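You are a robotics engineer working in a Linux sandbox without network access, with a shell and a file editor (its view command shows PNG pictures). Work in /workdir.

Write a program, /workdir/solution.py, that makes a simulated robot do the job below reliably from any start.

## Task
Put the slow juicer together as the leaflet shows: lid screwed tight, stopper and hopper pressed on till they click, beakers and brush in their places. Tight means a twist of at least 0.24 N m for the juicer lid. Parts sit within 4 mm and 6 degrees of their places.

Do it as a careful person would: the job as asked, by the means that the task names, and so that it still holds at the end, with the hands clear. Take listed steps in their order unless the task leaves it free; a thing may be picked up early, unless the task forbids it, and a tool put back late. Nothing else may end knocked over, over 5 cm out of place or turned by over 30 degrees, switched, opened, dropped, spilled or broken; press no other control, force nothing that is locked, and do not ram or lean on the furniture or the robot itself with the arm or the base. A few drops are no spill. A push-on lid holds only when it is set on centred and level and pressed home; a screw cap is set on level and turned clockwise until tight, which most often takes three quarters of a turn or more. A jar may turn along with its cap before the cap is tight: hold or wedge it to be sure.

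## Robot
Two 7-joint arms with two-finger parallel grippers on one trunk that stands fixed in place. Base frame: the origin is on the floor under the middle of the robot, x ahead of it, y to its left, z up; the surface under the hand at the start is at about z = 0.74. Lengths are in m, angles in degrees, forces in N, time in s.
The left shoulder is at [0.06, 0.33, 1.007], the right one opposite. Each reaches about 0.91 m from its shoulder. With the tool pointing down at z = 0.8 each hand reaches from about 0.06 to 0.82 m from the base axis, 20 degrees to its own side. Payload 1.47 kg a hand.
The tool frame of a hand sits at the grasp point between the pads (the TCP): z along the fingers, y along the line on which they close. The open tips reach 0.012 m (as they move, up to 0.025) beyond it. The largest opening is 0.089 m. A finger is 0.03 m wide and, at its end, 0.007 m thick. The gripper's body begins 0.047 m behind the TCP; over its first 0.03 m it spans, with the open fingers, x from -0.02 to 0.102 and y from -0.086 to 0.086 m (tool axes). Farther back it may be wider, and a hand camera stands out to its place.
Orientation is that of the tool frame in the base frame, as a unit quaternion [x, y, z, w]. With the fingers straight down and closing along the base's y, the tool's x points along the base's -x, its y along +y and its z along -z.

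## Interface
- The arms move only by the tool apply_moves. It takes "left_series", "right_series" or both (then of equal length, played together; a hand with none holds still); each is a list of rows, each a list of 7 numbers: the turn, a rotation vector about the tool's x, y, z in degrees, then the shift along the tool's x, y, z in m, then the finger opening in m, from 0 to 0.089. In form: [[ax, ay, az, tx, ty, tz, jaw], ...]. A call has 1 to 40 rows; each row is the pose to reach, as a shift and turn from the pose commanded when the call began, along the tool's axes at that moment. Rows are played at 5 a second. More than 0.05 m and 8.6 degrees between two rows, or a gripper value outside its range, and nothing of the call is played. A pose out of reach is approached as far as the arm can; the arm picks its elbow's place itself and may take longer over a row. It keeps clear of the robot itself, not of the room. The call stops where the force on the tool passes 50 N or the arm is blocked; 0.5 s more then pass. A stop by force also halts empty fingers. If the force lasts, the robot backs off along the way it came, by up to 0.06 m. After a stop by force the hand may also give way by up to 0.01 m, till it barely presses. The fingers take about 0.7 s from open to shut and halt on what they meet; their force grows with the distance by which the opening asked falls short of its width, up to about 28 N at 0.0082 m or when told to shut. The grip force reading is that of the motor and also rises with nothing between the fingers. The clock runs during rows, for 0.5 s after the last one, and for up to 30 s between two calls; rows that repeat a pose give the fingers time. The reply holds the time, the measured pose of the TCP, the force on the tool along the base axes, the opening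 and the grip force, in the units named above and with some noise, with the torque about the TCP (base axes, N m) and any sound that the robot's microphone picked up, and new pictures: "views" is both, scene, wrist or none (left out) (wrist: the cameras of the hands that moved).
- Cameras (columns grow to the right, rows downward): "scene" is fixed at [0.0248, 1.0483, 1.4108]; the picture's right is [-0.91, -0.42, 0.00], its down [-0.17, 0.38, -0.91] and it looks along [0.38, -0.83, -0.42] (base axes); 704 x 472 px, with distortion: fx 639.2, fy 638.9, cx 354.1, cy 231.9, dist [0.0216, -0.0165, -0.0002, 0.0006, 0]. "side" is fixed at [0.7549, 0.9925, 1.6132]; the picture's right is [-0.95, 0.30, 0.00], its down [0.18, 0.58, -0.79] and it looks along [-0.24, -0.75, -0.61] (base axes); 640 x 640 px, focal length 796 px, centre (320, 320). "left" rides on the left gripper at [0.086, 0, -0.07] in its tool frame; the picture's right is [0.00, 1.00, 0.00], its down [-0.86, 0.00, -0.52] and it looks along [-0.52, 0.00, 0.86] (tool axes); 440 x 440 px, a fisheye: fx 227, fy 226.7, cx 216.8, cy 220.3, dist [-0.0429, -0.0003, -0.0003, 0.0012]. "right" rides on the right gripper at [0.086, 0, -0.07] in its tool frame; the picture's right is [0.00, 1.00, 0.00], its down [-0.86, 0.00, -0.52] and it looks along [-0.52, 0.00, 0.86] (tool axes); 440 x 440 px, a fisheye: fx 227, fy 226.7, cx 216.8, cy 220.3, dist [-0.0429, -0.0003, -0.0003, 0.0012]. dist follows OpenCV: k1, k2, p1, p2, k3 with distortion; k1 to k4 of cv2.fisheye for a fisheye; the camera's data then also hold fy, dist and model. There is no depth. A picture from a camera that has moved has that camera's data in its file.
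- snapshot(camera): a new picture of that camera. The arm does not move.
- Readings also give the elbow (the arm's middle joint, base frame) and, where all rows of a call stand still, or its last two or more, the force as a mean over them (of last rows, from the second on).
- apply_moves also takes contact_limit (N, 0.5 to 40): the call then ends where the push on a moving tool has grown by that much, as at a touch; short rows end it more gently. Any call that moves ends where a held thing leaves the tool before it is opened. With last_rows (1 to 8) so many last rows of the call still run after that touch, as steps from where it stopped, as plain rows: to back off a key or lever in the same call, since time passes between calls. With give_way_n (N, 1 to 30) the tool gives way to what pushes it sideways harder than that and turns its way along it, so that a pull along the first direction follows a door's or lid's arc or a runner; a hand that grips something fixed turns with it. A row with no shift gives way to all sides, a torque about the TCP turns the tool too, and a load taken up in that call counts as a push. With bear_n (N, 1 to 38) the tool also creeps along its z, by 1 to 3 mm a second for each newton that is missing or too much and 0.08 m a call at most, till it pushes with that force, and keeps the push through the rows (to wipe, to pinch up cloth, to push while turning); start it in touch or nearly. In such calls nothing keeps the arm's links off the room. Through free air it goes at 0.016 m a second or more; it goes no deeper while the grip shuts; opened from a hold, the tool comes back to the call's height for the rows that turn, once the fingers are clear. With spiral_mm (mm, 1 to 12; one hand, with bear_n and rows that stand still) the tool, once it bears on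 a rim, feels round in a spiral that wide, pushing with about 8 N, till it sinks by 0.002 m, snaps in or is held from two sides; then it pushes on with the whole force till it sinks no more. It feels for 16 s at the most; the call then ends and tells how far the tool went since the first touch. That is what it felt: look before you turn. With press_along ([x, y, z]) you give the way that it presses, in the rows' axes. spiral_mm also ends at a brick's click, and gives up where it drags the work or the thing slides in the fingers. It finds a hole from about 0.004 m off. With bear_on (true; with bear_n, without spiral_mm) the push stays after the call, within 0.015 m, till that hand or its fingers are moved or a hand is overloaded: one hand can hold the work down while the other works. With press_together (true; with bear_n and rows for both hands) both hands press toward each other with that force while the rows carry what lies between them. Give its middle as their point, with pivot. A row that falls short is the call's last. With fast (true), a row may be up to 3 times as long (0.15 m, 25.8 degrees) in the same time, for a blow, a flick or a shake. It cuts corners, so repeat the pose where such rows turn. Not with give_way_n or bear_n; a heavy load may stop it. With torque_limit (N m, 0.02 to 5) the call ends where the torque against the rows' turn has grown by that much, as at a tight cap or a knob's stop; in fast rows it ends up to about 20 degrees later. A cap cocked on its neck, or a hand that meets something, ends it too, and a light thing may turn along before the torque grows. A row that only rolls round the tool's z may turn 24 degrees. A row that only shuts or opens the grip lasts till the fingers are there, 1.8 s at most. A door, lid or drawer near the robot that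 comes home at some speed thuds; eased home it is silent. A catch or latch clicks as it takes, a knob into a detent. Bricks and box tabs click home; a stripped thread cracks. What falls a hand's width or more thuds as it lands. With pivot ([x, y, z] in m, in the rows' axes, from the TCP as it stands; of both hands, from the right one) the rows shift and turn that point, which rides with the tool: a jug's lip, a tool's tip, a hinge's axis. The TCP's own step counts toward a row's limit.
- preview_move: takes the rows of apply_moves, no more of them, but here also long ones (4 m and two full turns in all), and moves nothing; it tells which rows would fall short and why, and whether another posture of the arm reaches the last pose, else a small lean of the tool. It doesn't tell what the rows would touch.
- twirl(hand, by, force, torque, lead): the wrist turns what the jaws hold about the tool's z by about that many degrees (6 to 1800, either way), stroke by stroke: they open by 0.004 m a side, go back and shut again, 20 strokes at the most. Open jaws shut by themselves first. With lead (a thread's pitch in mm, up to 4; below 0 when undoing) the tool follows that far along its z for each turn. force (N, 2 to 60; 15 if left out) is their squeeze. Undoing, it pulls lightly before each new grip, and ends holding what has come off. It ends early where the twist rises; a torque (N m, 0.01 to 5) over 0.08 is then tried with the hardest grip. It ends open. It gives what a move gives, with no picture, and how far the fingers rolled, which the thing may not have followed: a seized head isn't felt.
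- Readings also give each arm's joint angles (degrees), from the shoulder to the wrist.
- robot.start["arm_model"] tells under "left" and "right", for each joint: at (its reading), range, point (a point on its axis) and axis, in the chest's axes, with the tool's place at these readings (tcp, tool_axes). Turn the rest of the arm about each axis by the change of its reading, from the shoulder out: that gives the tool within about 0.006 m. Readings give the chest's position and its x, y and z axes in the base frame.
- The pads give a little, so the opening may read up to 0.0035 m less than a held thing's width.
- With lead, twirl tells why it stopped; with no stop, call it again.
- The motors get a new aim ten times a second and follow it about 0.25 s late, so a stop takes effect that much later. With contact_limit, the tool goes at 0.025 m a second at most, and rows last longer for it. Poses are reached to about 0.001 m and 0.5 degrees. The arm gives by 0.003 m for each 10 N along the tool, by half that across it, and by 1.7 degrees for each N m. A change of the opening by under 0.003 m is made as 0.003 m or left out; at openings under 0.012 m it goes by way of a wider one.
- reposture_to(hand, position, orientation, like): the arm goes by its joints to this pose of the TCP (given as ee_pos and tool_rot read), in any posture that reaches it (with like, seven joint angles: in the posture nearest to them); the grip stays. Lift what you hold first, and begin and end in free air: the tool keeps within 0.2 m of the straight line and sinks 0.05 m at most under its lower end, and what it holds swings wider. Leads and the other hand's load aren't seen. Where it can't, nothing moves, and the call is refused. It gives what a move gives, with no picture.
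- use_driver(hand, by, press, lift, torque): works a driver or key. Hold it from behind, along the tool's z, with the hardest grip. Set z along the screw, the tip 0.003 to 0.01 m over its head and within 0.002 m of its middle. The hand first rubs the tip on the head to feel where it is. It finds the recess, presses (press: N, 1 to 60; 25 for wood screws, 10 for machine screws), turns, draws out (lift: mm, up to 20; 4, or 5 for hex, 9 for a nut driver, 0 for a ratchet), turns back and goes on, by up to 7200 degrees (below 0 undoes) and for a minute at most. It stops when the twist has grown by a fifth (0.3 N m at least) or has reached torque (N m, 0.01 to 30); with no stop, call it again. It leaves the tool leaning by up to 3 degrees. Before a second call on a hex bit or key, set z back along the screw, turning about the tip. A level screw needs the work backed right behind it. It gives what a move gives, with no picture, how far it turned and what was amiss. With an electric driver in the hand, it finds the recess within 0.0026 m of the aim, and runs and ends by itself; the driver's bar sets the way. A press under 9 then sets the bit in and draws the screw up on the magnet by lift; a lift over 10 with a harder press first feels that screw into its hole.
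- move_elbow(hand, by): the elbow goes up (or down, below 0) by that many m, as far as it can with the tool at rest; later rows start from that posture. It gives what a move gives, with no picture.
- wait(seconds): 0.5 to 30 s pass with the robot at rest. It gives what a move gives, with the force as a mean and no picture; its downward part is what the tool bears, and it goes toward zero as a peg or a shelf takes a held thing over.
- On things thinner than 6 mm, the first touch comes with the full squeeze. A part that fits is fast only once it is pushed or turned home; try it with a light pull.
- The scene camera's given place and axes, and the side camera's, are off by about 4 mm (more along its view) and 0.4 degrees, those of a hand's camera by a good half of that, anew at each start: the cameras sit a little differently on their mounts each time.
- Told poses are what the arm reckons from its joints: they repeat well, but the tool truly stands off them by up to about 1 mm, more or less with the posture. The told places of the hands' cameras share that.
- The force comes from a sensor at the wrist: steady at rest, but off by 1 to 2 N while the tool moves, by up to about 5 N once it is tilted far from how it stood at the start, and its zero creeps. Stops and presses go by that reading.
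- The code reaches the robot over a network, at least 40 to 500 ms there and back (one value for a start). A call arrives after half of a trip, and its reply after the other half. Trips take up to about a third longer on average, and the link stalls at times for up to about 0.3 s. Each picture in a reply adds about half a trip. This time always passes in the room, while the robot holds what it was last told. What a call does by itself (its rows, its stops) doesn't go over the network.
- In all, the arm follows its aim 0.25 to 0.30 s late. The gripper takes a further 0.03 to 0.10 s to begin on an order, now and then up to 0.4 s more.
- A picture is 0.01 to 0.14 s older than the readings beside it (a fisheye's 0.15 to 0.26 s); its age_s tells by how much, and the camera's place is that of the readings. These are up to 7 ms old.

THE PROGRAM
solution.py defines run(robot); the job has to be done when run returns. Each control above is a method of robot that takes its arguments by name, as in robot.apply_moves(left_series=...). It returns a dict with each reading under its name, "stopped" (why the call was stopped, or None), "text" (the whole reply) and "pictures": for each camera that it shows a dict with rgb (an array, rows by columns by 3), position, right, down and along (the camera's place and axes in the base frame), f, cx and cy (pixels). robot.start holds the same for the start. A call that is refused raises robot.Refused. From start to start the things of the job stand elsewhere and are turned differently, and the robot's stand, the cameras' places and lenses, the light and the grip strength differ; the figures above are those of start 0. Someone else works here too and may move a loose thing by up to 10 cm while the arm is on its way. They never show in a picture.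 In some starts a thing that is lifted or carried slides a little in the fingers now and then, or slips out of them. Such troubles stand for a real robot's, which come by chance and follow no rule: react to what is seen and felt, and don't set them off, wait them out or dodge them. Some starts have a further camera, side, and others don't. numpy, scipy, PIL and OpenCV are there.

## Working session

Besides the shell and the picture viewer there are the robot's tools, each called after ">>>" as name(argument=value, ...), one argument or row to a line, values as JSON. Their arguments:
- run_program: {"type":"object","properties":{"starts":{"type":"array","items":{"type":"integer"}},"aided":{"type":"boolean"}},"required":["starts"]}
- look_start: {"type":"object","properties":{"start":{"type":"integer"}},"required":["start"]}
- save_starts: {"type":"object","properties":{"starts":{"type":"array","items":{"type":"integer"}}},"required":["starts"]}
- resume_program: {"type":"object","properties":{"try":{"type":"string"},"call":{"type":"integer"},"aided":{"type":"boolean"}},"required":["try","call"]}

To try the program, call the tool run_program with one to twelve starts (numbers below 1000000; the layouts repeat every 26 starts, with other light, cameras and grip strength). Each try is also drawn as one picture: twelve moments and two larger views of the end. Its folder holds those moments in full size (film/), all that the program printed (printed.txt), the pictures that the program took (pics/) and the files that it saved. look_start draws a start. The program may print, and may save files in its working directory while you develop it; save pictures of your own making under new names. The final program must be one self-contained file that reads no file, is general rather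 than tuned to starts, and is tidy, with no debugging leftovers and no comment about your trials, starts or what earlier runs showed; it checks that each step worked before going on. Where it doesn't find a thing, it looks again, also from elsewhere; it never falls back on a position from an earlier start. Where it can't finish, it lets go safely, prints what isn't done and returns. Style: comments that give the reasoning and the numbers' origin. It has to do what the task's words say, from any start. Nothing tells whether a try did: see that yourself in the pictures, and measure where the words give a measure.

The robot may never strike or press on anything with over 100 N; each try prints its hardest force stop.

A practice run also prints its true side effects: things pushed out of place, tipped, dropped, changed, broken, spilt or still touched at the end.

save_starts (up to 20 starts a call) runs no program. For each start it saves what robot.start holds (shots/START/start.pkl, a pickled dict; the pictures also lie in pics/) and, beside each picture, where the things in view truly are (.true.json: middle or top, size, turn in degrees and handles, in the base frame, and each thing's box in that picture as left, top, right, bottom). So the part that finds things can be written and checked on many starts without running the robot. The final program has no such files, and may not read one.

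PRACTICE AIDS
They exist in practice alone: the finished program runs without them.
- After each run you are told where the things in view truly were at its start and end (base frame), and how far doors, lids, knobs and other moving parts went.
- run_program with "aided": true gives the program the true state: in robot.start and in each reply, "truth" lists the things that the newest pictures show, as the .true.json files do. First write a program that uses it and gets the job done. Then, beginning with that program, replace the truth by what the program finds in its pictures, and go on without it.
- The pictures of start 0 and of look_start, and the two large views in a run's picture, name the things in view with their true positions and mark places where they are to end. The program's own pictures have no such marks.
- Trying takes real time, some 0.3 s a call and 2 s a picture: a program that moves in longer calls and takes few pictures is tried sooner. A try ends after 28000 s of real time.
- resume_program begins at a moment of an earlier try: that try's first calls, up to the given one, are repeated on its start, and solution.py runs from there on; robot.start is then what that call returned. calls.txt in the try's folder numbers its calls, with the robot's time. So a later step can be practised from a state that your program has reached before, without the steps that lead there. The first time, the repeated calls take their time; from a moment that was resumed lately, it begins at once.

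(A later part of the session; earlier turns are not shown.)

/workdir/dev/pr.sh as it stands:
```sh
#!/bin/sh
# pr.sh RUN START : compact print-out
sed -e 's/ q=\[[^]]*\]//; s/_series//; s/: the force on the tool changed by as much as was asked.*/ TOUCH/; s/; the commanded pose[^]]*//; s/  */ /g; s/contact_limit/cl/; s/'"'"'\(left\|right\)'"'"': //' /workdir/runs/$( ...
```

```bash
cd /workdir && export OMP_NUM_THREADS=1 && cat dev/seg.sh; grep -v '^ *#' runs/034_start152/printed.txt | sed -n 14,60p | cut -c1-210; cat dev/at.py
```

```text
#!/bin/sh
# seg.sh RUN START FROM TO
/workdir/dev/pr.sh $1 $2 | awk -v a=$3 -v b=$4 '/^ #/{n=substr($1,2)+0} n>=a && n<=b' | grep -vE ' review |search|in_place' | sed 's/ t=[0-9.]*//; s/ tyaw=[-0-9.]*//; s/the \(left\|right\) tool went since the first touch/went/; s/stopped in row \([0-9]*\) ([a-z]* hand)/stop\1/' | cut -c1-${5:-210}
  search <genexpr> cleaning brush n=504 c=[ 437.  -101.2  747.8] yaw=84.0 tilt=90.0 | err=[-0.  -0.2 -0.2] tyaw=-2.0 ttilt=90 merit=1.79
  search <genexpr> cleaning brush n=526 c=[ 440.4 -134.9  747.8] yaw=-97.3 tilt=90.0 | err=[  3.4 -33.9  -0.2] tyaw=-2.0 ttilt=90 merit=1.23
  search <genexpr> cleaning brush n=504 c=[ 437.  -101.2  747.8] yaw=84.0 tilt=90.0 | err=[-0.  -0.2 -0.2] tyaw=-2.0 ttilt=90 merit=1.79
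  search <genexpr> cleaning brush n=526 c=[ 440.4 -134.9  747.8] yaw=-97.3 tilt=90.0 | err=[  3.4 -33.9  -0.2] tyaw=-2.0 ttilt=90 merit=1.23
  search <genexpr> cleaning brush n=518 c=[ 444.5 -103.2  747.8] yaw=-98.3 tilt=90.0 | err=[ 7.5 -2.2 -0.2] tyaw=-2.0 ttilt=90 merit=1.54
  search <genexpr> cleaning brush n=504 c=[ 437.  -101.2  747.8] yaw=84.0 tilt=90.0 | err=[-0.  -0.2 -0.2] tyaw=-2.0 ttilt=90 merit=1.79
  search <genexpr> cleaning brush n=526 c=[ 440.4 -134.9  747.8] yaw=-97.3 tilt=90.0 | err=[  3.4 -33.9  -0.2] tyaw=-2.0 ttilt=90 merit=1.23
  search <genexpr> spout stopper n=127 c=[754.4 218.9 750.5] yaw=-0.0 tilt=0.0 | err=[-3.6 -1.1 -0.5] tyaw=41.0 ttilt=0 merit=1.36
  survey base s=0.78 n=4115 c=[ 582.7 -115.5  814.5] yaw=-88.5 tilt=0.0 | err=[-0.3 -0.5 -0.5] tyaw=-89.0 ttilt=0
  survey juicing bowl s=0.66 n=1908 c=[629.2 155.4 771. ] yaw=-93.9 tilt=0.0 | err=[-0.8  1.4  0. ] tyaw=-94.0 ttilt=0
  survey wiper frame s=0.77 n=1826 c=[ 319.8 -225.1  770.5] yaw=13.2 tilt=0.0 | err=[-1.2 -1.1  0.5] tyaw=-77.0 ttilt=0
  survey pulp beaker s=0.85 n=525 c=[ 730.2 -279.3  775. ] yaw=-13.3 tilt=0.0 | err=[-0.8 -1.3  0. ] tyaw=-140.0 ttilt=0
  survey strainer cone s=0.70 n=865 c=[ 433.2 -449.4  775.5] yaw=0.6 tilt=0.0 | err=[-0.8 -1.4  0.5] tyaw=153.0 ttilt=0
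  survey juicer hopper s=0.74 n=978 c=[759.2  86.4 761. ] yaw=-0.1 tilt=0.0 | err=[-0.8  1.4  0. ] tyaw=90.0 ttilt=0
  survey auger s=0.49 n=579 c=[ 739.9 -105.4  782. ] yaw=-47.1 tilt=0.0 | err=[-1.1 -0.4  0. ] tyaw=-36.0 ttilt=0
  survey juice beaker s=0.69 n=637 c=[ 335.3 -102.9  775. ] yaw=-0.1 tilt=0.0 | err=[-1.7  0.1  0. ] tyaw=-113.0 ttilt=0
  survey food pusher s=0.65 n=376 c=[ 694.7 -394.4  788. ] yaw=0.3 tilt=0.0 | err=[-1.3 -0.4  0. ] tyaw=-135.0 ttilt=0
  survey foam sieve s=0.83 n=588 c=[432.1 161.8 753.5] yaw=-0.7 tilt=0.0 | err=[-1.9  1.8  0.5] tyaw=92.0 ttilt=0
  survey cleaning brush s=0.72 n=623 c=[ 436.  -101.5  747.8] yaw=84.4 tilt=90.0 | err=[-1.  -0.5 -0.2] tyaw=-2.0 ttilt=90
  survey spout stopper s=0.69 n=127 c=[756.8 221.4 750.5] yaw=-0.0 tilt=0.0 | err=[-1.2  1.4 -0.5] tyaw=41.0 ttilt=0
  search <genexpr> juicer lid n=564 c=[ 700.2 -527.   787.5] yaw=7.5 tilt=0.0 | err=[-0.8 -0.   0.5] tyaw=72.0 ttilt=0 merit=1.58
PLAN juice beaker cost=0.6 left grip=0 pitch=0 0.6s
  confirm juice beaker s=0.91 n=203 c=[ 335.7 -100.1  775. ] yaw=-0.1 tilt=0.0 | err=[-1.3  2.9  0. ] tyaw=-113.0 ttilt=0
  review wiper frame s=0.81 n=611 c=[ 319.7 -222.2  770.5] yaw=13.5 tilt=0.0 | err=[-1.3  1.8  0.5] tyaw=-77.0 ttilt=0
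  review cleaning brush s=0.64 n=121 c=[436.5 -98.8 747.8] yaw=84.2 tilt=90.0 | err=[-0.5  2.2 -0.2] tyaw=-2.0 ttilt=90
DROP juice beaker at 12 low=49 xy=[447.9  -9.3]
Setback: the juice beaker slipped out of the fingers
  in_place juice beaker False off=[-132.4   10.5  -12. ] tilt=0.0 yaw=88.5
  review base s=0.70 n=1220 c=[ 582.4 -113.   814.5] yaw=-88.3 tilt=0.0 | err=[-0.6  2.  -0.5] tyaw=-89.0 ttilt=0
  review juicing bowl s=0.73 n=358 c=[630.4 153.7 771. ] yaw=-93.6 tilt=0.0 | err=[ 0.4 -0.3  0. ] tyaw=-94.0 ttilt=0
  review wiper frame s=0.73 n=336 c=[ 320.  -224.1  770.5] yaw=12.9 tilt=0.0 | err=[-1.  -0.1  0.5] tyaw=-77.0 ttilt=0
  review juicer hopper s=0.70 n=148 c=[760.5  84.4 761. ] yaw=-0.1 tilt=0.0 | err=[ 0.5 -0.6  0. ] tyaw=90.0 ttilt=0
  review foam sieve s=0.86 n=252 c=[433.3 160.  753.5] yaw=-0.7 tilt=0.0 | err=[-0.7 -0.   0.5] tyaw=92.0 ttilt=0
  review cleaning brush s=0.28 n=297 UNSURE c=[ 433.4 -101.7  747.8] yaw=95.0 tilt=90.0 | err=[ 2.4  6.3 -0.2] tyaw=17.0 ttilt=90
  search <genexpr> juice beaker n=272 c=[453.  -61.4 769. ] yaw=-76.0 tilt=90.0 | err=[-1.   1.6  0. ] tyaw=14.0 ttilt=90 merit=1.98
  search <genexpr> juice beaker n=272 c=[453.  -61.4 769. ] yaw=-76.0 tilt=90.0 | err=[-1.   1.6  0. ] tyaw=14.0 ttilt=90 merit=1.98
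  search <genexpr> juice beaker n=337 c=[453.1 -62.2 769. ] yaw=103.8 tilt=90.0 | err=[-0.9  0.8  0. ] tyaw=14.0 ttilt=90 merit=1.87
  search <genexpr> juice beaker n=337 c=[453.1 -62.2 769. ] yaw=103.8 tilt=90.0 | err=[-0.9  0.8  0. ] tyaw=14.0 ttilt=90 merit=1.87
  search <genexpr> juice beaker n=496 c=[453.3 -62.2 769. ] yaw=-76.0 tilt=90.0 | err=[-0.7  0.8  0. ] tyaw=14.0 ttilt=90 merit=1.84
  search <genexpr> juice beaker n=561 c=[453.2 -62.  769. ] yaw=103.8 tilt=90.0 | err=[-0.8  1.   0. ] tyaw=14.0 ttilt=90 merit=1.75
  search <genexpr> juice beaker n=496 c=[453.2 -62.3 769.6] yaw=-76.0 tilt=90.0 | err=[-0.8  0.7  0.6] tyaw=14.0 ttilt=90 merit=1.85
  search <genexpr> juice beaker n=561 c=[453.  -61.8 769.9] yaw=103.8 tilt=90.0 | err=[-1.   1.2  0.9] tyaw=14.0 ttilt=90 merit=1.75
  search near juice beaker n=496 c=[453.2 -62.4 769.7] yaw=-77.2 tilt=90.4 | err=[-0.8  0.6  0.7] tyaw=14.0 ttilt=90 merit=1.85
  search <genexpr> juice beaker n=497 c=[453.2 -62.4 769.6] yaw=-75.7 tilt=90.4 | err=[-0.8  0.6  0.6] tyaw=14.0 ttilt=90 merit=1.85
  search <genexpr> juice beaker n=562 c=[453.  -61.9 769.9] yaw=104.7 tilt=90.7 | err=[-1.   1.1  0.9] tyaw=14.0 ttilt=90 merit=1.75
  search <genexpr> juice beaker n=497 c=[453.2 -62.5 769.6] yaw=-79.1 tilt=90.1 | err=[-0.8  0.5  0.6] tyaw=14.0 ttilt=90 merit=1.82
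  search <genexpr> juice beaker n=560 c=[453.1 -62.  769.9] yaw=105.5 tilt=90.9 | err=[-0.9  1.   0.9] tyaw=14.0 ttilt=90 merit=1.75
# at.py RUN.START#CALL ... : the looks at (or just after) these calls
exec(open('/workdir/dev/show.py').read())
ims=[]
for a in sys.argv[1:]:
    run,n=a.rstrip('r').split('#'); L=load(run); l=[l for l in L if l['n']>=int(n) and l['file']][0]
    im=draw(view_of(l),scene_of(l),[] if a[-1]=='r' else None,k=1.2,mask=False); cv2.putText(im,f"{run}#{l['n']}",(4,16),0,0.6,(0,255,0)); ims.append(im)
sheet(ims,min(3,len(ims)))
```

```bash
cd /workdir && cat src/40_sight.py src/45_search.py
```

```text
# ---------------------------------------------------------------------------
# Sight: the edges that a solid should show are laid over a hand camera's
# picture, and its pose is changed until they match the picture's own edges.
# ---------------------------------------------------------------------------

TABLE_SPOTS = np.array([(x, y, TABLE) for x in np.arange(0.22, 0.8, 0.02)
                        for y in np.arange(-0.45, 0.45, 0.02)])


def sample(image, pixels, method=cv2.INTER_LINEAR):
    """The image at an n x m array of pixels; 0 outside of it."""
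    return cv2.remap(image, pixels.astype(np.float32), None, method)


def likeness(tint, colour):
    """How much each tint is like a colour. Shade and gloss halve or double brightness and hue.

    The stronger a hue, the better it tells a part on its own, even in the deep shade of a nook.
    """
    hue = colour[1:]
    strength = np.clip(tint[..., 1:] @ hue / (hue @ hue + 1e-6), 0.5, 2)
    off_hue = norm(tint[..., 1:] - strength[..., None] * hue) / (0.05 + 0.1 * norm(hue))
    off_light = (tint[..., 0] - colour[0]) / (0.45 + 1.5 * norm(hue))
    return np.float32(np.exp(-(off_hue ** 2 + off_light ** 2) / 2))


class View:
    """One picture of a hand's fisheye camera, less what the balls over that hand cover."""

    def __init__(self, picture, mount, tool, balls):
        self.picture, self.tool = picture, tool
        axes = np.column_stack([picture[key] for key in ("right", "down", "along")])
        self.told = pose(picture["position"], Rotation.from_matrix(axes).as_matrix())
        self.remount(mount)
        self.image = cv2.GaussianBlur(np.float32(picture["rgb"]), (0, 0), 0.7)
        self.usable = self.beside_hand(balls)
        # Edge direction as a doubled angle, so that light-dark and dark-light count alike.
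        # Its length levels off at 1 from about 3 grey values a pixel, which is above the grain.
        gx, gy = (cv2.Scharr(self.image, -1, k, 1 - k) / 32 for k in (1, 0))
        xx, yy, xy = (np.mean(product, 2) for product in (gx * gx, gy * gy, gx * gy))
        self.flow = np.dstack([xx - yy, 2 * xy]) * (self.usable / (xx + yy + 5))[..., None]
        self.rough_flow = cv2.GaussianBlur(self.flow, (0, 0), 2.0)
        # Colours are taken against the grey table's, which cancels the light and the cast.
        table = self.project(TABLE_SPOTS[self.shows(TABLE_SPOTS)])
        grey = np.median(sample(self.image, table[None]) if len(table) else self.image, (0, 1))
        r, g, b = np.moveaxis(np.log((self.image + 8) / (grey + 8)), 2, 0)
        self.tint = np.dstack([(r + g + b) / 3, r - g, b - g])

    def remount(self, mount):
        """Allow for the camera sitting off its told place by this shift and turn."""
        self.T = self.told @ small(mount)
        self.eye = self.T[:3, 3]

    def from_tool(self, tool):
        """The same camera with the hand elsewhere, to tell what it would show from there."""
        view = copy(self)
        view.T = tool @ inverse(self.tool) @ self.T
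        view.eye = view.T[:3, 3]
        return view

    def project(self, P):
        lens, Q = self.picture, (P - self.eye) @ self.T[:3, :3]
        out = np.hypot(Q[..., 0], Q[..., 1]) + 1e-9
        angle = np.arctan2(out, Q[..., 2])
        scale = angle * np.polyval([*lens["dist"][::-1], 1], angle ** 2) / out
        return Q[..., :2] * scale[..., None] * (lens["f"], lens["fy"]) + (lens["cx"], lens["cy"])

    def beside_hand(self, balls):
        """1 where the picture shows the room: in the lens's circle, and off the own hand."""
        lens, mask = self.picture, np.zeros(self.image.shape[:2], np.uint8)
        cv2.circle(mask, (int(lens["cx"]), int(lens["cy"])), int(1.04 * lens["f"]), 1, -1)
        mask[:2] = mask[-2:] = mask[:, :2] = mask[:, -2:] = 0
        middles = carry(self.tool, balls[:, :3])
        for middle, (u, v), (_, _, z, radius) in zip(middles, self.project(middles), balls):
            if z > CAMERA_AT[2]:
                size = lens["f"] * (radius + 2 * MM) / norm(middle - self.eye)
                cv2.circle(mask, (round(u), round(v)), round(size), 0, -1)
        return np.float32(cv2.morphologyEx(mask, cv2.MORPH_OPEN, np.ones((11, 11), np.uint8)))

    def shows(self, P, others=()):
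        """Whether points are in the picture, and not behind any (solid, pose) of the others."""
        u, v = np.clip(self.project(P) + 0.5, 0, len(self.usable) - 1).astype(int).T
        shown = self.usable[v, u] > 0
        for solid, T in others:
            back = inverse(T)
            shown[shown] = ~solid.hides(carry(back, P[shown]), carry(back, self.eye)[0])
        return shown

    def edges(self, solid, T, others=()):
        """The solid's edges that this picture should show, some four pixels apart."""
        eye = carry(inverse(T), self.eye)[0]
        P, D = solid.edges(eye, np.clip(norm(eye - solid.middle) / 60, 2 * MM, 5 * MM))
        shown = self.shows(carry(T, P), others)
        return P[shown], D[shown]

    def lay(self, P, D, T):
        """Pixels and directions in the picture of edges at a pose, or at a stack of poses."""
        pixels = self.project(carry(T, P))
        return pixels, unit(self.project(carry(T, P + D * MM)) - pixels)

    def agreement(self, pixels, way, rough):
        flow = sample(self.rough_flow if rough else self.flow, pixels)
        u, v = way[..., 0], way[..., 1]
        return np.sum(flow[..., 0] * (v * v - u * u) - flow[..., 1] * (2 * u * v), -1)

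    def support(self, P, D, poses, rough=False):
        """For each pose, how many of the edge points lie on an edge that runs their way."""
        return self.agreement(*self.lay(P, D, poses), rough)

    def shifted(self, P, shifts):
        """Pixels of points after each of many short shifts, taken as linear for speed."""
        rates = (self.project(P + MM * np.eye(3)[:, None]) - self.project(P)) / MM
        return np.float32(self.project(P)) + np.tensordot(np.float32(shifts), np.float32(rates), 1)

    def without(self, things, others):
        """A copy with the edges of known things wiped out, so that nothing else can claim them."""
        view, keep = copy(self), np.ones_like(self.usable)
        for solid, T in things:
            pixels, way = self.lay(*self.edges(solid, T, others), T)
            strokes = np.stack([pixels - 2 * way, pixels + 2 * way], 1)
            cv2.polylines(keep, np.int32(strokes + 0.5), False, 0, 4)
        view.flow = self.flow * keep[..., None]
        view.rough_flow = cv2.GaussianBlur(view.flow, (0, 0), 2.0)
        return view

    def shade(self, part, T, others):
        """The likeness to a part's colour at each spot of it that should show."""
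        P = carry(T, part.spots)
        tints = sample(self.tint, self.project(P)[None])[0]
        return likeness(tints, part.colour)[self.shows(P, others)]

    def match(self, P, D, T, window):
        """The picture's edge within a window (pixels) of each point: place, normal, weight."""
        pixels, way = self.lay(P, D, T)
        normal, offsets = way[:, ::-1] * [1, -1], np.arange(-window - 1, window + 1.1, 0.5)
        line = pixels[:, None] + offsets[:, None] * normal[:, None]
        colours = sum(sample(self.image, line + k * way[:, None], cv2.INTER_CUBIC)
                      for k in (-1.2, 0, 1.2)) / 3
        slope = norm(colours[:, 2:] - colours[:, :-2]) / np.sqrt(3)
        offsets, inner = offsets[2:-2], slope[:, 1:-1]
        peak = (inner >= slope[:, 2:]) & (inner > slope[:, :-2])
        best = np.argmax(peak * np.sqrt(inner) * np.exp(-(offsets / window) ** 2), 1)
        each = np.arange(len(P))
        before, at, after = (slope[each, best + k] for k in range(3))
        found = peak[each, best]
        bend = np.minimum(before - 2 * at + after, -1e-6)       # a parabola through the peak
        offset = offsets[best] + found * (before - after) / bend / 4
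        return pixels + offset[:, None] * normal, normal, found * np.clip((at - 1) / 5, 0, 1)


def least_squares(misses, weights, x, spread):
    """The x that makes misses(x) (pixels) small, with outliers played down.

    Each x is expected within its spread of 0. Neighbouring edge points err alike, so a
    point counts as if it were good to one pixel only.
    """
    free = np.flatnonzero(spread)
    x = np.array(x, float)
    for _ in range(3):
        miss = misses(x)
        J = np.column_stack([(misses(x + 1e-5 * (np.arange(len(x)) == k)) - miss) / 1e-5
                             for k in free])
        w = weights / (1 + (miss / 0.7) ** 2)
        x[free] -= np.linalg.solve(J.T @ (J * w[:, None]) + np.diag(spread[free] ** -2.0),
                                   J.T @ (w * miss) + x[free] / spread[free] ** 2)
    return x


def twist(x=0.0, y=0.0, z=0.0, about_x=0.0, about_y=0.0, about_z=0.0):
    """Shifts (mm) and turns (degrees) as small() takes them; of lists, every combination."""
    grid = np.stack(np.meshgrid(x, y, z, about_x, about_y, about_z), -1).reshape(-1, 6)
    return np.squeeze(grid * np.repeat([MM, np.pi / 180], 3))


def steps(reach, step):
    return np.arange(-reach, reach + step / 2, step)


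def scatter(seen, frame, local, spread):
    """The offset that the pictures bear out best, from ever closer scatters round the best."""
    random, count = np.random.default_rng(0), sum(len(P) for _, P, _ in seen)
    skip, best = count // 200 + 1, np.zeros((1, 6))
    for width in (1.3, 0.6, 0.3, 0.15):
        draws = 40 * np.count_nonzero(spread) ** 2
        tries = np.vstack([np.zeros(6), best,
                           random.choice(best, draws)
                           + width * spread * random.normal(size=(draws, 6))])
        poses = frame @ small(tries) @ local
        merit = sum(view.support(P[::skip], D[::skip], poses, width > 0.5) for view, P, D in seen)
        # The fewer points there are, the less they can speak for an unlikely offset.
        doubt = norm(tries / (spread + 1e-9)) ** 2 / min(count, 300)
        best = tries[np.argsort(doubt - merit * skip / count)[:12]]
    return best[0]


def fit(views, solid, T, others, frame, spread):
    """Match a solid that is thought to be at T; it may be off by the spread along frame's axes.

    Gives its pose, the share of its edge points that the pictures bear out, and their number.
    """
    seen = [(view, *view.edges(solid, T, others)) for view in views]
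    seen = [entry for entry in seen if len(entry[1]) > 5]
    count = sum(len(P) for _, P, _ in seen)
    if not count:
        return T, 0.0, 0
    local = inverse(frame) @ T
    x = scatter(seen, frame, local, spread)
    for window in (3, 2, 1.5):
        found = [view.match(P, D, frame @ small(x) @ local, window) for view, P, D in seen]

        def misses(x):
            moved = frame @ small(x) @ local
            return np.concatenate([np.sum((view.project(carry(moved, P)) - pixels) * normal, 1)
                                   for (view, P, _), (pixels, normal, _) in zip(seen, found)])

        x = least_squares(misses, np.concatenate([f[2] for f in found]), x, spread)
    T = frame @ small(x) @ local
    return T, sum(view.support(P, D, T[None])[0] for view, P, D in seen) / count, count


def rough_mount(view):
    """How a camera sits off its told place, to 1 mm, from where it sees its open fingers."""
    whole = View(view.picture, np.zeros(6), view.tool, np.zeros((0, 4)))
    seen = fit([whole], OPEN_PADS, view.tool, [], whole.T, twist(3, 3, 7))[0]
    return np.r_[(view.tool - seen)[:3, 3] @ whole.T[:3, :3], 0, 0, 0]


def calibrate(views, mount, things):
    """A camera's mount more closely, from its views of (solid, pose) things.

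    Only the true mount lets each thing stand at one spot in the views from all sides.
    """
    spread = np.concatenate([twist(3, 3, 3, 0.3, 0.3, 0.3)]     # as the task gives the mounts
                            + [twist(5, 5, about_z=3)] * len(things))
    x = np.r_[mount, np.zeros(6 * len(things))]
    seen = [(view, k, *view.edges(*thing, things[:k] + things[k + 1:]))
            for view in views for k, thing in enumerate(things)]
    seen = [entry for entry in seen if len(entry[2]) > 10]

    def arrange(x):
        for view in views:
            view.remount(x[:6])
        return np.array([T for _, T in things]) @ small(x[6:].reshape(-1, 6))

    for window in (3, 2, 1.5, 1.5):
        poses = arrange(x)
        found = [view.match(P, D, poses[k], window) for view, k, P, D in seen]

        def misses(x):
            moved = arrange(x)
            return np.concatenate([np.sum((view.project(carry(moved[k], P)) - pixels) * normal, 1)
                                   for (view, k, P, _), (pixels, normal, _) in zip(seen, found)])

        x = least_squares(misses, np.concatenate([f[2] for f in found]), x, spread)
    arrange(x)
    return x[:6]


# ---------------------------------------------------------------------------
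# Finding a part anywhere: colour and unexplained edges narrow down where to
# try its own edges, and the spots where those match best are fitted closely.
# ---------------------------------------------------------------------------

CELL = 0.06                               # a part's edges look much the same within such a cube
SLIDES = twist(steps(30, 4), steps(30, 4))[:, :3]
SHIFTS = twist(steps(27, 6), steps(27, 6), steps(27, 6))[:, :3]
# Directions of a part's axis, spread over the sphere some 20 degrees apart by the golden angle.
ATTITUDES = np.array([turn("z", 137.5 * k) @ turn("y", np.degrees(np.arccos(1 - k / 49.5)))
                      for k in range(100)])


Find = namedtuple("Find", "merit T count", defaults=[0])
PLAIN, FAINT = 1.0, 0.8                   # a part that is there has a merit of 1.1 to 2.2


def likeliest(finds):
    return max(finds, key=lambda find: find.merit, default=Find(0, None))


def mean_shade(views, part, T, others):
    return np.concatenate([view.shade(part, T, others) for view in views] + [[0]]).mean()


def tinged(shade):
    """1 where a part's colour shows at all, falling to 0 where it does not."""
    return np.minimum(1, shade / 0.15)


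def is_lying(T):
    return 20 < tilt_of(T) < 160


def any_way_round(rests):
    return np.array([spin @ rest for rest in rests
                     for spin in (SPINS if is_lying(rest) else SPINS[:1])])


def middle_of(part, T):
    """The point half way up a part's axis."""
    return carry(T, part.solid.middle * UP)[0]


def nearest_views(views, point, count, others=()):
    showing = [view for view in views if view.shows(point[None])[0]]
    return sorted(showing, key=lambda view: norm(view.eye - point)
                  - view.shows(point[None], others)[0])[:count]


def edge_score(views, solid, T, poses):
    """The share of the edges, as they show at T, that the views bear out at each of the poses."""
    seen = [(view, *view.edges(solid, T)) for view in views]
    count = sum(len(P) for _, P, _ in seen)
    skip = count // 400 + 1
    support = (view.support(P[::skip], D[::skip], poses) for view, P, D in seen if len(P))
    return sum(support, np.zeros(len(poses))) * skip / (count + 10)


def tuft_stripes(views, T):
    """How plainly the cross stripes of the tufts show where a brush at T has its bristles."""
    spots = T @ small(twist(y=(7, 9, 11), z=range(82, 110)))
    return sum(view.support(np.zeros((1, 3)), np.eye(3)[1], spots).clip(0).mean() for view in views)


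def spin_to_match(views, part, T):
    """T turned about the part's own axis to where its spouts, ribs or bristles show."""
    near = nearest_views(views, middle_of(part, T), 4)
    if part is BRUSH and is_lying(T) and abs(T[2, 1]) < 1e-6:          # on either side of its head
        return max(T @ SPINS[::12], key=lambda side: tuft_stripes(near, side))
    if not part.period:
        return T
    spins, tries = T @ SPINS[:part.period // 15], small(twist(about_z=steps(6, 3)))
    scores = np.array([edge_score(near, part.solid, spin, spin @ tries) for spin in spins])
    k, j = np.unravel_index(scores.argmax(), scores.shape)
    return spins[k] @ tries[j]


class Sighting:
    """A part matched near the pose T, from which it may be off by the spread along frame's axes."""

    def __init__(self, views, part, T, others, frame, spread):
        self.T, self.score, self.count = fit(views, part.solid, T, others, frame, spread)
        self.shown = self.count >= 15
        if part is STOPPER:               # it has too few edges to be told by them alone
            self.score *= tinged(mean_shade(views, part, self.T, others))

    @property
    def sure(self):
        """A part that is there bears out over half of its edges; clutter reaches a third."""
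        return self.shown and self.score > 0.38


def sight_resting(views, part, T, others, reach, spin=4):
    """Match a part that may have slid (mm) and turned a little on what it rests on."""
    return Sighting(views, part, T, others, pose(middle_of(part, T)),
                    twist(reach, reach, about_z=spin if part.period or is_lying(T) else 0))


def sight_either(views, part, T, others, frame, close, wide):
    """Match within the close spread, unless the wide one clearly does better."""
    near, far = (Sighting(views, part, T, others, frame, spread) for spread in (close, wide))
    far = Sighting(views, part, far.T, others, frame, wide / 3)     # its edges as they now show
    far.score -= 0.03 + 0.4 / np.sqrt(far.count + 1)                # what freedom gains by chance
    return far if far.score > near.score else near


class Search:
    """A search for one part in views; `fresh` are the same without the edges of the others."""

    def __init__(self, part, views, others, fresh=None):
        self.part, self.views, self.others = part, views, others
        self.fresh = fresh or [view.without(others, others) for view in views]
        self.hues = {view: np.dstack([likeness(view.tint, part.colour) * view.usable, view.usable])
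                     for view in self.fresh}
        self.outline = cache(self.outline)

    def outline(self, distance, tilt):
        """Some 60 points of the body's edges, seen from so many cm and degrees off its axis."""
        body = self.part.body
        P, D = body.edges(body.middle * UP + turn("y", tilt)[:3, 2] * distance / 100, 3 * MM)
        return P[::len(P) // 70 + 1], D[::len(P) // 70 + 1]

    def shade(self, views, T, shifts):
        """How much of the part's colour shows where it would be after each of the shifts."""
        P = carry(T, self.part.spots)
        hue, seen = sum(sample(self.hues[view], view.shifted(P, shifts)).sum(1)
                        for view in views).T
        return hue / (seen + 5)

    def guess(self, views, T, shifts):
        """The best of the shifts from T, by a quick look at outline and colour."""
        support, count = np.zeros(len(shifts)), 10
        for view in views:
            x, y, z = carry(inverse(T), view.eye)[0] - self.part.body.middle * UP
            tilt = np.degrees(np.arctan2(np.hypot(x, y), z))
            P, D = self.outline(5 * round(norm([x, y, z]) * 20), 4 * round(tilt / 4))
            if not len(P):                            # the camera would be inside it
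                continue
            facing = T @ turn("z", np.degrees(np.arctan2(y, x)))
            pixels = view.shifted(carry(facing, P), shifts)
            ways = np.float32(view.lay(P, D, facing)[1])
            support += view.agreement(pixels, ways, rough=shifts is SHIFTS)
            count = count + sample(view.usable, pixels).sum(1)
        best = np.argsort(-support / count)[:20]
        shade = self.shade(views, T, shifts[best])
        merit = ((support / count)[best] + 0.2 * shade) * tinged(shade)
        return Find(merit.max(), pose(shifts[best[merit.argmax()]]) @ T)

    def promise(self, cells):
        """Unexplained edges in the part's colour at a cell's best quarter, in all views but one."""
        quarters, amounts = np.vstack(cells[:, None] + twist((-15, 15), (-15, 15))[:, :3]), []
        for view in self.fresh:
            hue = cv2.dilate(self.hues[view][..., 0], None)
            edges = cv2.blur(norm(view.rough_flow) * hue, (9, 9))
            pixels = view.project(quarters[:, None] + SHIFTS[::13] * (0.7, 0.7, 1))
            shown = view.shows(quarters, self.others)
            amounts.append(np.where(shown, sample(edges, pixels).max(1), np.nan))
        amounts = np.sort(amounts, 0)
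        second = np.fmax(amounts[0], amounts[min(1, len(amounts) - 1)])
        return np.nan_to_num(second).reshape(-1, 4).max(1)

    def can_rest(self, solid, T, slack):
        """Whether a solid at T is in nothing else, and is borne on all sides of its middle."""
        P = carry(T, solid.points)
        gaps = np.min([P[:, 2] - TABLE] + [other.distance(carry(inverse(at), P))
                                           for other, at in self.others], 0)
        reaches = (P[gaps < slack] - middle_of(self.part, T)) @ SPINS[:, :3, 0].T
        return np.mean(gaps < -1 * MM) < 0.15 and reaches.max(0, initial=-1).min() > -2 * slack

    def examine(self, T, close):
        """A close match near T, and its merit. The part may lean on something."""
        part, near = self.part, nearest_views(self.views, middle_of(self.part, T), 5)
        for _ in range(2 if part.period else 1):
            T = spin_to_match(near, part, T)
            seen = Sighting(near, part, T, self.others, pose(middle_of(part, T)), close)
            T = seen.T
        wide = close if part is BASE else twist(4, 4, 7, 7, 7, 4)
        freed = sight_either(near, part, T, self.others, pose(middle_of(part, T)), close / 2, wide)
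        at_rest = (one for one in (freed, seen) if self.can_rest(part.solid, one.T, 6 * MM))
        seen = next(at_rest, None)
        fresh = nearest_views(self.fresh, middle_of(part, T), 5)
        if not (fresh and seen and seen.sure):
            return Find(0, T)
        # Most of its edges have to be its own, unless nearly all match, and its colour has to show.
        _, own, _ = fit(fresh, part.solid, seen.T, self.others, seen.T, twist(0.1))
        own = max(own, 2 * seen.score - 1)
        shade = mean_shade(fresh, part, seen.T, self.others)
        merit = (own > 0.3) * tinged(shade) * (seen.score + own + 0.5 * shade)
        return Find(merit, seen.T, seen.count)

    def near(self, T):
        return self.examine(T, twist(2, 2, 2, 2, 2, 5))

    def best(self, cells, poses, shifts, close):
        """The likeliest find at one of the poses, shifted to one of the cells."""
        guesses = []
        count = 36 + 100 // len(poses) + len(cells) // 16       # some 10 to 40 s of computing
        for cell in cells[np.argsort(-self.promise(cells))[:count]]:
            if near := nearest_views(self.fresh, cell, 4, self.others):
                guesses += [self.guess(near, pose(cell) @ T, shifts) for T in poses]
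        guesses.sort(key=lambda guess: -guess.merit)
        guesses = list(islice((guess for guess in guesses[:400]
                               if self.can_rest(self.part.body, guess.T, 12 * MM)), 8))
        return likeliest(self.examine(guess.T, close) for guess in guesses
                         if guess.merit > 0.75 * guesses[0].merit)

    def on_table(self, cells, rests):
        """cells: their middles, all at one height."""
        poses = shift(z=-cells[0, 2]) @ any_way_round(rests)
        return self.best(cells, poses, SLIDES, twist(4, 4, about_z=5))

    def level(self, cells):
        """The part may lie on or in something as it would on the table."""
        poses = [pose(-middle_of(self.part, T)) @ T for T in any_way_round(self.part.rests)]
        return self.best(cells, poses, SHIFTS, twist(4, 4, 4, about_z=5))

    def anyhow(self, cells):
        """The part may lean on something, at any angle."""
        poses = ATTITUDES @ shift(z=-self.part.solid.middle[2])
        return self.best(cells, poses, SHIFTS, twist(4, 4, 4, 7, 7, 7))

    def closely(self, T):
        """The best account of a part that seems to be at T. Freer poses gain more by chance."""
        cell = middle_of(self.part, T)[None]
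        finds = [self.on_table(cell, self.part.rests), self.level(cell), self.near(T),
                 self.anyhow(cell)]
        find = finds[np.argmax([find.merit - 0.04 * k for k, find in enumerate(finds)])]
        if not find.merit or self.part not in (JUICE, PULP):
            return find
        # End for end a beaker shows the same edges less its inner rim, so their number counts too.
        over = find.T @ shift(z=self.part.solid.height) @ turn("x", 180)
        return max(map(self.near, (find.T, over)), key=lambda find: find.merit * find.count ** 0.15)
```

```bash
cd /workdir && export OMP_NUM_THREADS=1
dev/seg.sh 034 152 54 150 170 | grep -vE 'apply_moves|reposture|wait' | head -50
```

```text
sed: can't read /workdir/runs/028_start152/printed.txt: No such file or directory
```

```bash
cd /workdir && export OMP_NUM_THREADS=1 && dev/seg.sh 34 152 54 150 170 | grep -vE 'apply_moves|reposture|wait' | head -50
```

```text
 #54 apply l p=[447.7 -8.8 852.1] F=[-0.4, 0.1, -0.2] M=[-0.04, -0.07, 0.0] w=61.3 {4} 
 #55 apply l p=[447.7 -8.8 852.1] F=[-0.2, 0.2, 0.0] M=[-0.05, -0.04, 0.0] w=0.0 {1} 
Setback: the juice beaker slipped out of the fingers
 #56 apply l p=[447.5 -9.4 879.7] F=[-0.2, -0.1, -0.2] M=[0.02, -0.03, 0.0] w=0.0 {2} 
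 #57 apply l p=[447.4 -9.1 879.6] F=[-0.2, 0.0, -0.1] M=[-0.02, -0.03, 0.0] w=88.8 {1} 
 #58 repos l p=[472.8 7.2 991. ] F=[-0.2, 0.2, -0.2] M=[-0.04, -0.04, 0.01] w=88.8 {} 
 #61 repos l p=[ 300.1 330. 1047.1] F=[-0.2, 0.2, -0.1] M=[-0.03, -0.04, -0.01] w=88.8 {} 
 #62 repos r p=[452.9 123.2 889.7] F=[-0.2, -0.2, 0.2] M=[0.02, -0.02, 0.01] w=88.8 {} 
 #65 repos r p=[322.5 47.4 890.5] F=[0.1, -0.4, 0.2] M=[0.07, 0.02, 0.01] w=88.8 {} 
 #68 repos r p=[ 375.8 -186.4 890. ] F=[0.1, -0.2, 0.0] M=[0.03, 0.02, 0.01] w=88.8 {} 
 #71 repos r p=[ 300.2 -330.6 1047. ] F=[0.2, -0.1, 0.2] M=[0.03, 0.02, 0.0] w=88.8 {} 
 #72 repos l p=[580.6 18.6 990.2] F=[-0.3, 0.0, 0.0] M=[-0.03, -0.04, -0.01] w=88.8 {} 
CLOSELY juice beaker from c=[453. -61.4 769. ] yaw=-76.0 tilt=90.0 | err=[-1. 1.6 0. ] ttilt=90 merit=1.85 11s
HUNT juice beaker c=[453.2 -62.4 769.6] yaw=-77.3 tilt=90.3 | err=[-0.8 0.6 0.6] ttilt=90 20s
 #75 repos l p=[430.7 -56.7 939.3] F=[-0.1, -0.4, 0.2] M=[0.04, -0.03, 0.0] w=88.8 {} 
 #76 repos l p=[431.4 -56.8 889.9] F=[-0.2, 0.0, -0.2] M=[-0.02, -0.05, 0.0] w=88.8 {} 
 #79 repos l p=[ 299.9 329.6 1047.2] F=[0.0, -0.2, -0.3] M=[0.01, -0.02, 0.0] w=88.8 {} 
 #80 repos r p=[416.2 -71.7 890.3] F=[0.0, -0.4, -0.4] M=[0.07, 0.0, 0.01] w=88.8 {} 
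 #83 repos r p=[ 413. -171.1 940.3] F=[-0.2, -0.3, -0.5] M=[0.03, -0.04, 0.01] w=88.8 {} 
 #84 repos r p=[ 451.3 -241.5 889.6] F=[0.0, -0.4, -0.2] M=[0.05, -0.01, 0.01] w=88.8 {} 
 #87 repos r p=[ 309.2 -200.5 889.8] F=[0.2, -0.3, 0.3] M=[0.05, 0.03, 0.0] w=88.8 {} 
 #90 repos r p=[ 310. -200.6 1090.6] F=[-0.2, -0.1, -0.2] M=[0.03, -0.03, 0.0] w=88.8 {} 
 #91 repos r p=[ 286.4 -267. 890.5] F=[-0.1, -0.2, -0.3] M=[0.05, 0.03, -0.03] w=88.8 {} 
 #92 repos r p=[ 300.5 -329.9 1047.6] F=[0.0, -0.2, 0.2] M=[0.04, 0.0, 0.01] w=88.8 {} 
 #93 repos l p=[ 289.3 -126.3 889.8] F=[-0.6, -0.3, 0.1] M=[0.01, -0.09, 0.0] w=88.8 {} 
CLOSELY cleaning brush from c=[ 430. -107.8 747.8] yaw=104.7 tilt=90.0 | err=[-1. 0.2 -0.2] ttilt=90 merit=1.66 13s
HUNT cleaning brush c=[ 430. -107.7 747.8] yaw=104.8 tilt=90.0 | err=[-1. 0.3 -0.2] ttilt=90 23s
PLAN juice beaker cost=5.1 right grip=1 pitch=90 RELAY [ 422.5 -199.7] tilt=90 4.3s
 #96 repos l p=[ 299.7 330.5 1047.2] F=[-0.2, -0.3, 0.0] M=[0.03, -0.04, 0.0] w=88.8 {} 
 #97 apply r p=[ 300.3 -330.2 1046.9] F=[0.0, -0.4, -0.1] M=[0.07, 0.0, 0.01] w=78.1 {1} 
 #98 repos r p=[468.8 -57.1 883.2] F=[0.1, -0.6, 0.2] M=[0.09, 0.01, 0.0] w=78.1 {} 
 confirm juice beaker s=0.84 n=141 c=[454.6 -64. 769.6] yaw=-77.9 tilt=90.3 | err=[ 0.6 -1. 0.6] ttilt=90
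 #101 apply r p=[469.5 -60.8 823.8] F=[0.2, -0.4, 0.1] M=[0.08, 0.03, -0.01] w=78.1 {3, 'cl': 6} 
 confirm juice beaker s=0.81 n=185 c=[454.6 -63.9 769.6] yaw=-77.7 tilt=90.3 | err=[ 0.6 -0.9 0.6] ttilt=90
 #104 apply r p=[457.5 -63.6 780.5] F=[0.1, -0.7, -0.1] M=[0.1, 0.02, -0.01] w=78.1 {4, 'cl': 6} 
 #105 apply r p=[457.5 -63.7 780.7] F=[0.0, -0.4, 0.1] M=[0.05, 0.01, 0.01] w=56.8 {1} 
 #106 apply r p=[457.7 -63.4 815.9] F=[0.0, -0.2, -0.7] M=[0.04, 0.01, 0.01] w=56.8 {6} 
 #107 apply r p=[ 442.6 -229.1 815.3] F=[0.2, -0.5, -0.7] M=[0.07, 0.03, 0.0] w=56.8 {23} 
 swung juice beaker s=0.78 n=152 c=[ 439.4 -230.4 803.9] yaw=-60.3 tilt=90.4 | err=[ 0.4 -1.4 0.9] ttilt=89 d=0.7
 #110 apply r p=[ 443.2 -228.7 781.5] F=[0.0, -0.7, 0.8] M=[0.12, 0.04, -0.01] w=56.8 {24, 'cl': 4} ["stop21 TOUCH
 #111 apply r p=[ 443.2 -228.7 781.4] F=[0.2, -0.4, 0.0] M=[0.07, 0.03, -0.02] w=77.6 {1} 
 #112 apply r p=[ 453.5 -222.1 824.7] F=[0.1, -0.7, -0.7] M=[0.09, 0.03, -0.01] w=77.6 {4} 
 #113 apply r p=[ 453.1 -222.3 882.5] F=[-0.2, -0.1, 0.1] M=[0.03, -0.03, 0.02] w=77.6 {3} 
 #114 apply r p=[ 453.3 -222.2 882.6] F=[-0.1, -0.8, -0.1] M=[0.13, -0.02, -0.03] w=88.5 {1} 
 #115 repos r p=[ 426.8 -253.7 889.8] F=[0.3, -0.4, 0.1] M=[0.07, 0.04, 0.01] w=88.5 {} 
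 #118 repos r p=[ 404.2 -177.5 1190.1] F=[0.2, -0.5, -0.4] M=[0.08, 0.04, 0.01] w=88.5 {} 
 #119 repos r p=[ 446.6 -248.8 890.2] F=[-0.3, -0.8, -0.2] M=[0.12, -0.06, 0.01] w=88.5 {} 
 #122 repos r p=[ 360.8 -68.1 1190.2] F=[0.3, -1.1, 0.0] M=[0.15, 0.03, 0.02] w=88.5 {} 
 #123 repos r p=[ 391.6 -234.2 889.7] F=[0.3, -0.4, -0.1] M=[0.07, 0.04, 0.01] w=88.5 {} 
 #126 repos r p=[ 300. -330.2 1047.2] F=[0.0, -0.6, 0.2] M=[0.09, 0.01, 0.01] w=88.5 {} 
```

```bash
cd /workdir && export OMP_NUM_THREADS=1 && dev/seg.sh 34 152 126 156 150 | grep -v '^ #'; python dev/at.py 34.152#116r 34.152#120r 34.152#124r 34.152#128r 34.152#131r 34.152#150r; cat dev/hb1.py; sed -n 150,299p src/10_geometry.py
```

```text
CLOSELY juice beaker from c=[ 433.2 -233.8 769. ] yaw=120.0 tilt=90.0 | err=[-0.8 -0.8 0. ] ttilt=90 merit=1.88 12s
HUNT juice beaker c=[ 433.3 -233.7 769.3] yaw=117.1 tilt=90.0 | err=[-0.7 -0.7 0.3] ttilt=90 20s
PLAN juice beaker cost=10.5 right grip=1 pitch=60 0.4s
 confirm juice beaker s=0.83 n=194 c=[ 434.4 -234.8 769.3] yaw=116.9 tilt=90.0 | err=[ 0.4 -1.8 0.3] ttilt=90
 confirm juice beaker s=0.60 n=237 c=[ 434.5 -235.7 769.3] yaw=115.9 tilt=90.0 | err=[ 0.5 -2.7 0.3] ttilt=90
 swung juice beaker s=0.57 n=110 c=[580.7 -20.3 814.3] yaw=-58.6 tilt=2.6 | err=[-1.3 -0.3 -0.7] ttilt=180 d=2.6
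 confirm base s=0.64 n=634 c=[ 582.2 -115.1 814.5] yaw=-88.5 tilt=0.0 | err=[-0.8 -0.1 -0.5] ttilt=0
 sight_seated juice beaker s=0.78 n=238 c=[578.5 -17.6 786.3] yaw=-58.5 tilt=0.1 | err=[-1.5 0.4 -0.7] ttilt=180 d=2.1
PLAN pulp beaker cost=0.6 right grip=0 pitch=0 0.5s
# hb1.py [k/n] [ids..] : glimpses on the old hunts' first views
exec(open('/workdir/dev/hb.py').read())
k,n=map(int,sys.argv[1].split('/'))
def short(p,f,t):
    if not f.merit: return '-'
    return f"{f.merit:.2f}:e{norm(centre_of(p,f.T)-t['centre'])*1e3:.0f}t{tilt_of(f.T):.0f}"
for h in hunts(HR)[k::n]:
    if sys.argv[2:] and h['id'] not in sys.argv[2:]: continue
    p,t=h['part'],h['t']; l=h['ls'][0]; w=world_of(l); sc=Scout(w,[],None); views=[view_of(m) for m in h['ls'][:3]]; t0=time.time(); o=[]
    for i,f in enumerate(sc.glimpses(views,p,middle_of(p,h['lost']),0.25)):
        o.append(short(p,f,t))
        if f.merit>1 and norm(centre_of(p,f.T)-t['centre'])<0.01: break
    t1=time.time(); 
    print(h['id'],p.name[-7:],f"t{t['tilt']} z{t['centre'][2]*1e3-740:.0f} |",*o,f"{t1-t0:.0f}s |",flush=True)
        a = np.linspace(0, 2 * np.pi, max(12, int(2 * np.pi * r / step)), endpoint=False)
        c, s = np.cos(a), np.sin(a)
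        return np.c_[r * c, r * s, np.full_like(a, z)] + self.at, np.c_[-s, c, 0 * a]

    def edges(self, eye, step):
        """Points and directions of the sharp rims and of the outline seen from eye."""
        def faces(wall, P):
            normals = unit((P - self.at) * [1, 1, 0]) * wall[1] - UP * wall[0]
            return np.sum(normals * (eye - P), 1) > 0

        found, (x, y, height) = [], eye - self.at
        for (r, z), sharp, before, wall in zip(self.corners, self.sharp,
                                               np.roll(self.walls, 1, 0), self.walls):
            if sharp or r > 0 and before[0] * wall[1] > before[1] * wall[0]:
                P, D = self.ring(r, z, step)
                shown = sharp | (faces(before, P) != faces(wall, P))
                found.append((P[shown], D[shown]))
            count = round(1.5 * norm(wall) / step)
            if wall[1] <= 0 or not count:                   # outer walls run upward
                continue
            cosine = (r + (height - z) * wall[0] / wall[1]) / (np.hypot(x, y) + 1e-9)
            for side in (1, -1) if abs(cosine) < 1 else ():
                a = np.arctan2(y, x) + side * np.arccos(cosine)
                out = np.array([np.cos(a), np.sin(a), 0])
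                line = out * wall[0] + UP * wall[1]
                P = self.at + out * r + UP * z + (np.arange(count)[:, None] + 0.5) / count * line
                found.append((P, np.tile(unit(line), (count, 1))))
        return found

    def skin(self, step):
        rings = []
        for a, b in zip(self.corners, np.roll(self.corners, -1, 0)):
            if a[0] > 0 or b[0] > 0:
                count = int(np.ceil(norm(b - a) / step))
                rings += [self.ring(*(a + (b - a) * k / count), step)[0] for k in range(count)]
        return np.vstack(rings)


class Block:
    """A box from its x, y and z ranges in mm."""

    def __init__(self, x, y, z, yaw=0, sharp=True):
        low, high = np.array([x, y, z], float).T * MM
        self.half, self.sharp = (high - low) / 2, sharp
        self.T = turn("z", yaw) @ pose((low + high) / 2)

    def distance(self, P):
        d = np.abs((P - self.T[:3, 3]) @ self.T[:3, :3]) - self.half
        deepest = np.maximum(np.maximum(d[..., 0], d[..., 1]), d[..., 2])
        return norm(np.maximum(d, 0)) + np.minimum(deepest, 0)

    def edges(self, eye, step):
        found = []
        for k in range(3 if self.sharp else 0):
            count = int(2 * self.half[k] / step)
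            for a, b in ((1, 1), (1, -1), (-1, 1), (-1, -1)) if count else ():
                P = np.tile(np.roll([0.0, a, b], k), (count, 1))
                P[:, k] = (2 * np.arange(count) + 2) / (count + 1) - 1
                found.append((carry(self.T, P * self.half), np.tile(self.T[:3, k], (count, 1))))
        return found

    def skin(self, step):
        axes = [np.linspace(-1, 1, int(np.ceil(2 * h / step)) + 1) for h in self.half]
        P = np.stack(np.meshgrid(*axes), -1).reshape(-1, 3)
        return carry(self.T, P[np.abs(P).max(1) == 1] * self.half)


class Coil:
    """A round bead wound counter-clockwise about z between two (radius, height) in mm."""

    def __init__(self, first, last, turns, bead):
        self.first, self.rise = np.array(first) * MM, np.subtract(last, first) * MM
        self.turns, self.bead = turns, bead * MM

    def core(self, share):
        r, z = (self.first[k] + share * self.rise[k] for k in (0, 1))
        a = 2 * np.pi * self.turns * share
        return np.stack([r * np.cos(a), r * np.sin(a), z], -1)

    def distance(self, P):
        part_turn = np.arctan2(P[..., 1], P[..., 0]) / (2 * np.pi) % 1
        winding = np.round((P[..., 2] - self.first[1]) / self.rise[1] * self.turns - part_turn)
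        winding = np.clip(winding, 0, np.floor(self.turns - part_turn))
        return norm(P - self.core((winding + part_turn) / self.turns)) - self.bead

    def along(self, step):
        length = np.pi * self.turns * (2 * self.first[0] + self.rise[0])
        P = self.core(np.linspace(0, 1, int(length / step)))
        return P, unit(np.gradient(P, axis=0))

    def edges(self, eye, step):
        P, D = self.along(step)
        across = self.bead * unit(np.cross(D, eye - P))
        return [(P + across, D), (P - across, D)]

    def skin(self, step):
        P = self.along(step)[0]
        return P + self.bead * unit(P * [1, 1, 0])


class Solid:
    """A union of lathes, blocks and coils."""

    def __init__(self, *pieces):
        self.pieces = pieces
        self.points = self.skin(0.012)
        self.middle = (self.points.min(0) + self.points.max(0)) / 2
        self.size = norm(self.points - self.middle).max()
        self.height = self.points[:, 2].max()

    def distance(self, P):
        """Signed distance of points in the solid's own frame; below 0 inside."""
        return np.minimum.reduce([piece.distance(P) for piece in self.pieces])

    def skin(self, step):
        """Points all over the surface, about one step apart."""
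        P = np.vstack([piece.skin(step) for piece in self.pieces])
        P = P[np.argsort(-norm(P - P.mean(0)))]          # keep the outermost of each cell
        return P[np.unique(np.round(P / (0.7 * step)), axis=0, return_index=True)[1]]

    def hides(self, P, eye):
        """Whether the solid lies between each point and the eye (rays stepped by distance)."""
        way, length = unit(eye - P), norm(eye - P)
        nearest = np.sum((self.middle - P) * way, -1)
        gone = np.maximum(1.2 * MM, nearest - self.size)
        length = np.minimum(length, nearest + self.size)
        hidden = np.zeros(len(P), bool)
        live = np.flatnonzero(norm(P + nearest[:, None] * way - self.middle) < self.size)
        while len(live := live[gone[live] < length[live]]):
            ahead = gone[live, None] + np.arange(6) * 1.2 * MM
            d = self.distance(P[live, None] + ahead[..., None] * way[live, None])
            hidden[live] = d.min(1) < -0.3 * MM
            gone[live] = ahead[:, -1] + np.maximum(d[:, -1], 1.2 * MM)
            live = live[~hidden[live]]
        return hidden

    def edges(self, eye, step):
        """Points and directions of the edges that show from eye, in the solid's frame."""
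        found = [edge for piece in self.pieces for edge in piece.edges(eye, step)]
        P, D = (np.vstack(part) for part in zip(*found))
        shown = (self.distance(P) > -0.5 * MM) & ~self.hides(P, eye)
        return P[shown], D[shown]

    def lowest(self, T):
        return carry(T, self.points)[..., 2].min(-1)

    def resting(self, tilt):
        """The solid's pose at rest on the table at this tilt, its middle over the origin."""
        T = turn("y", tilt) @ shift(z=-self.middle[2])
        return shift(z=TABLE - carry(T, self.skin(3 * MM))[:, 2].min()) @ T
```

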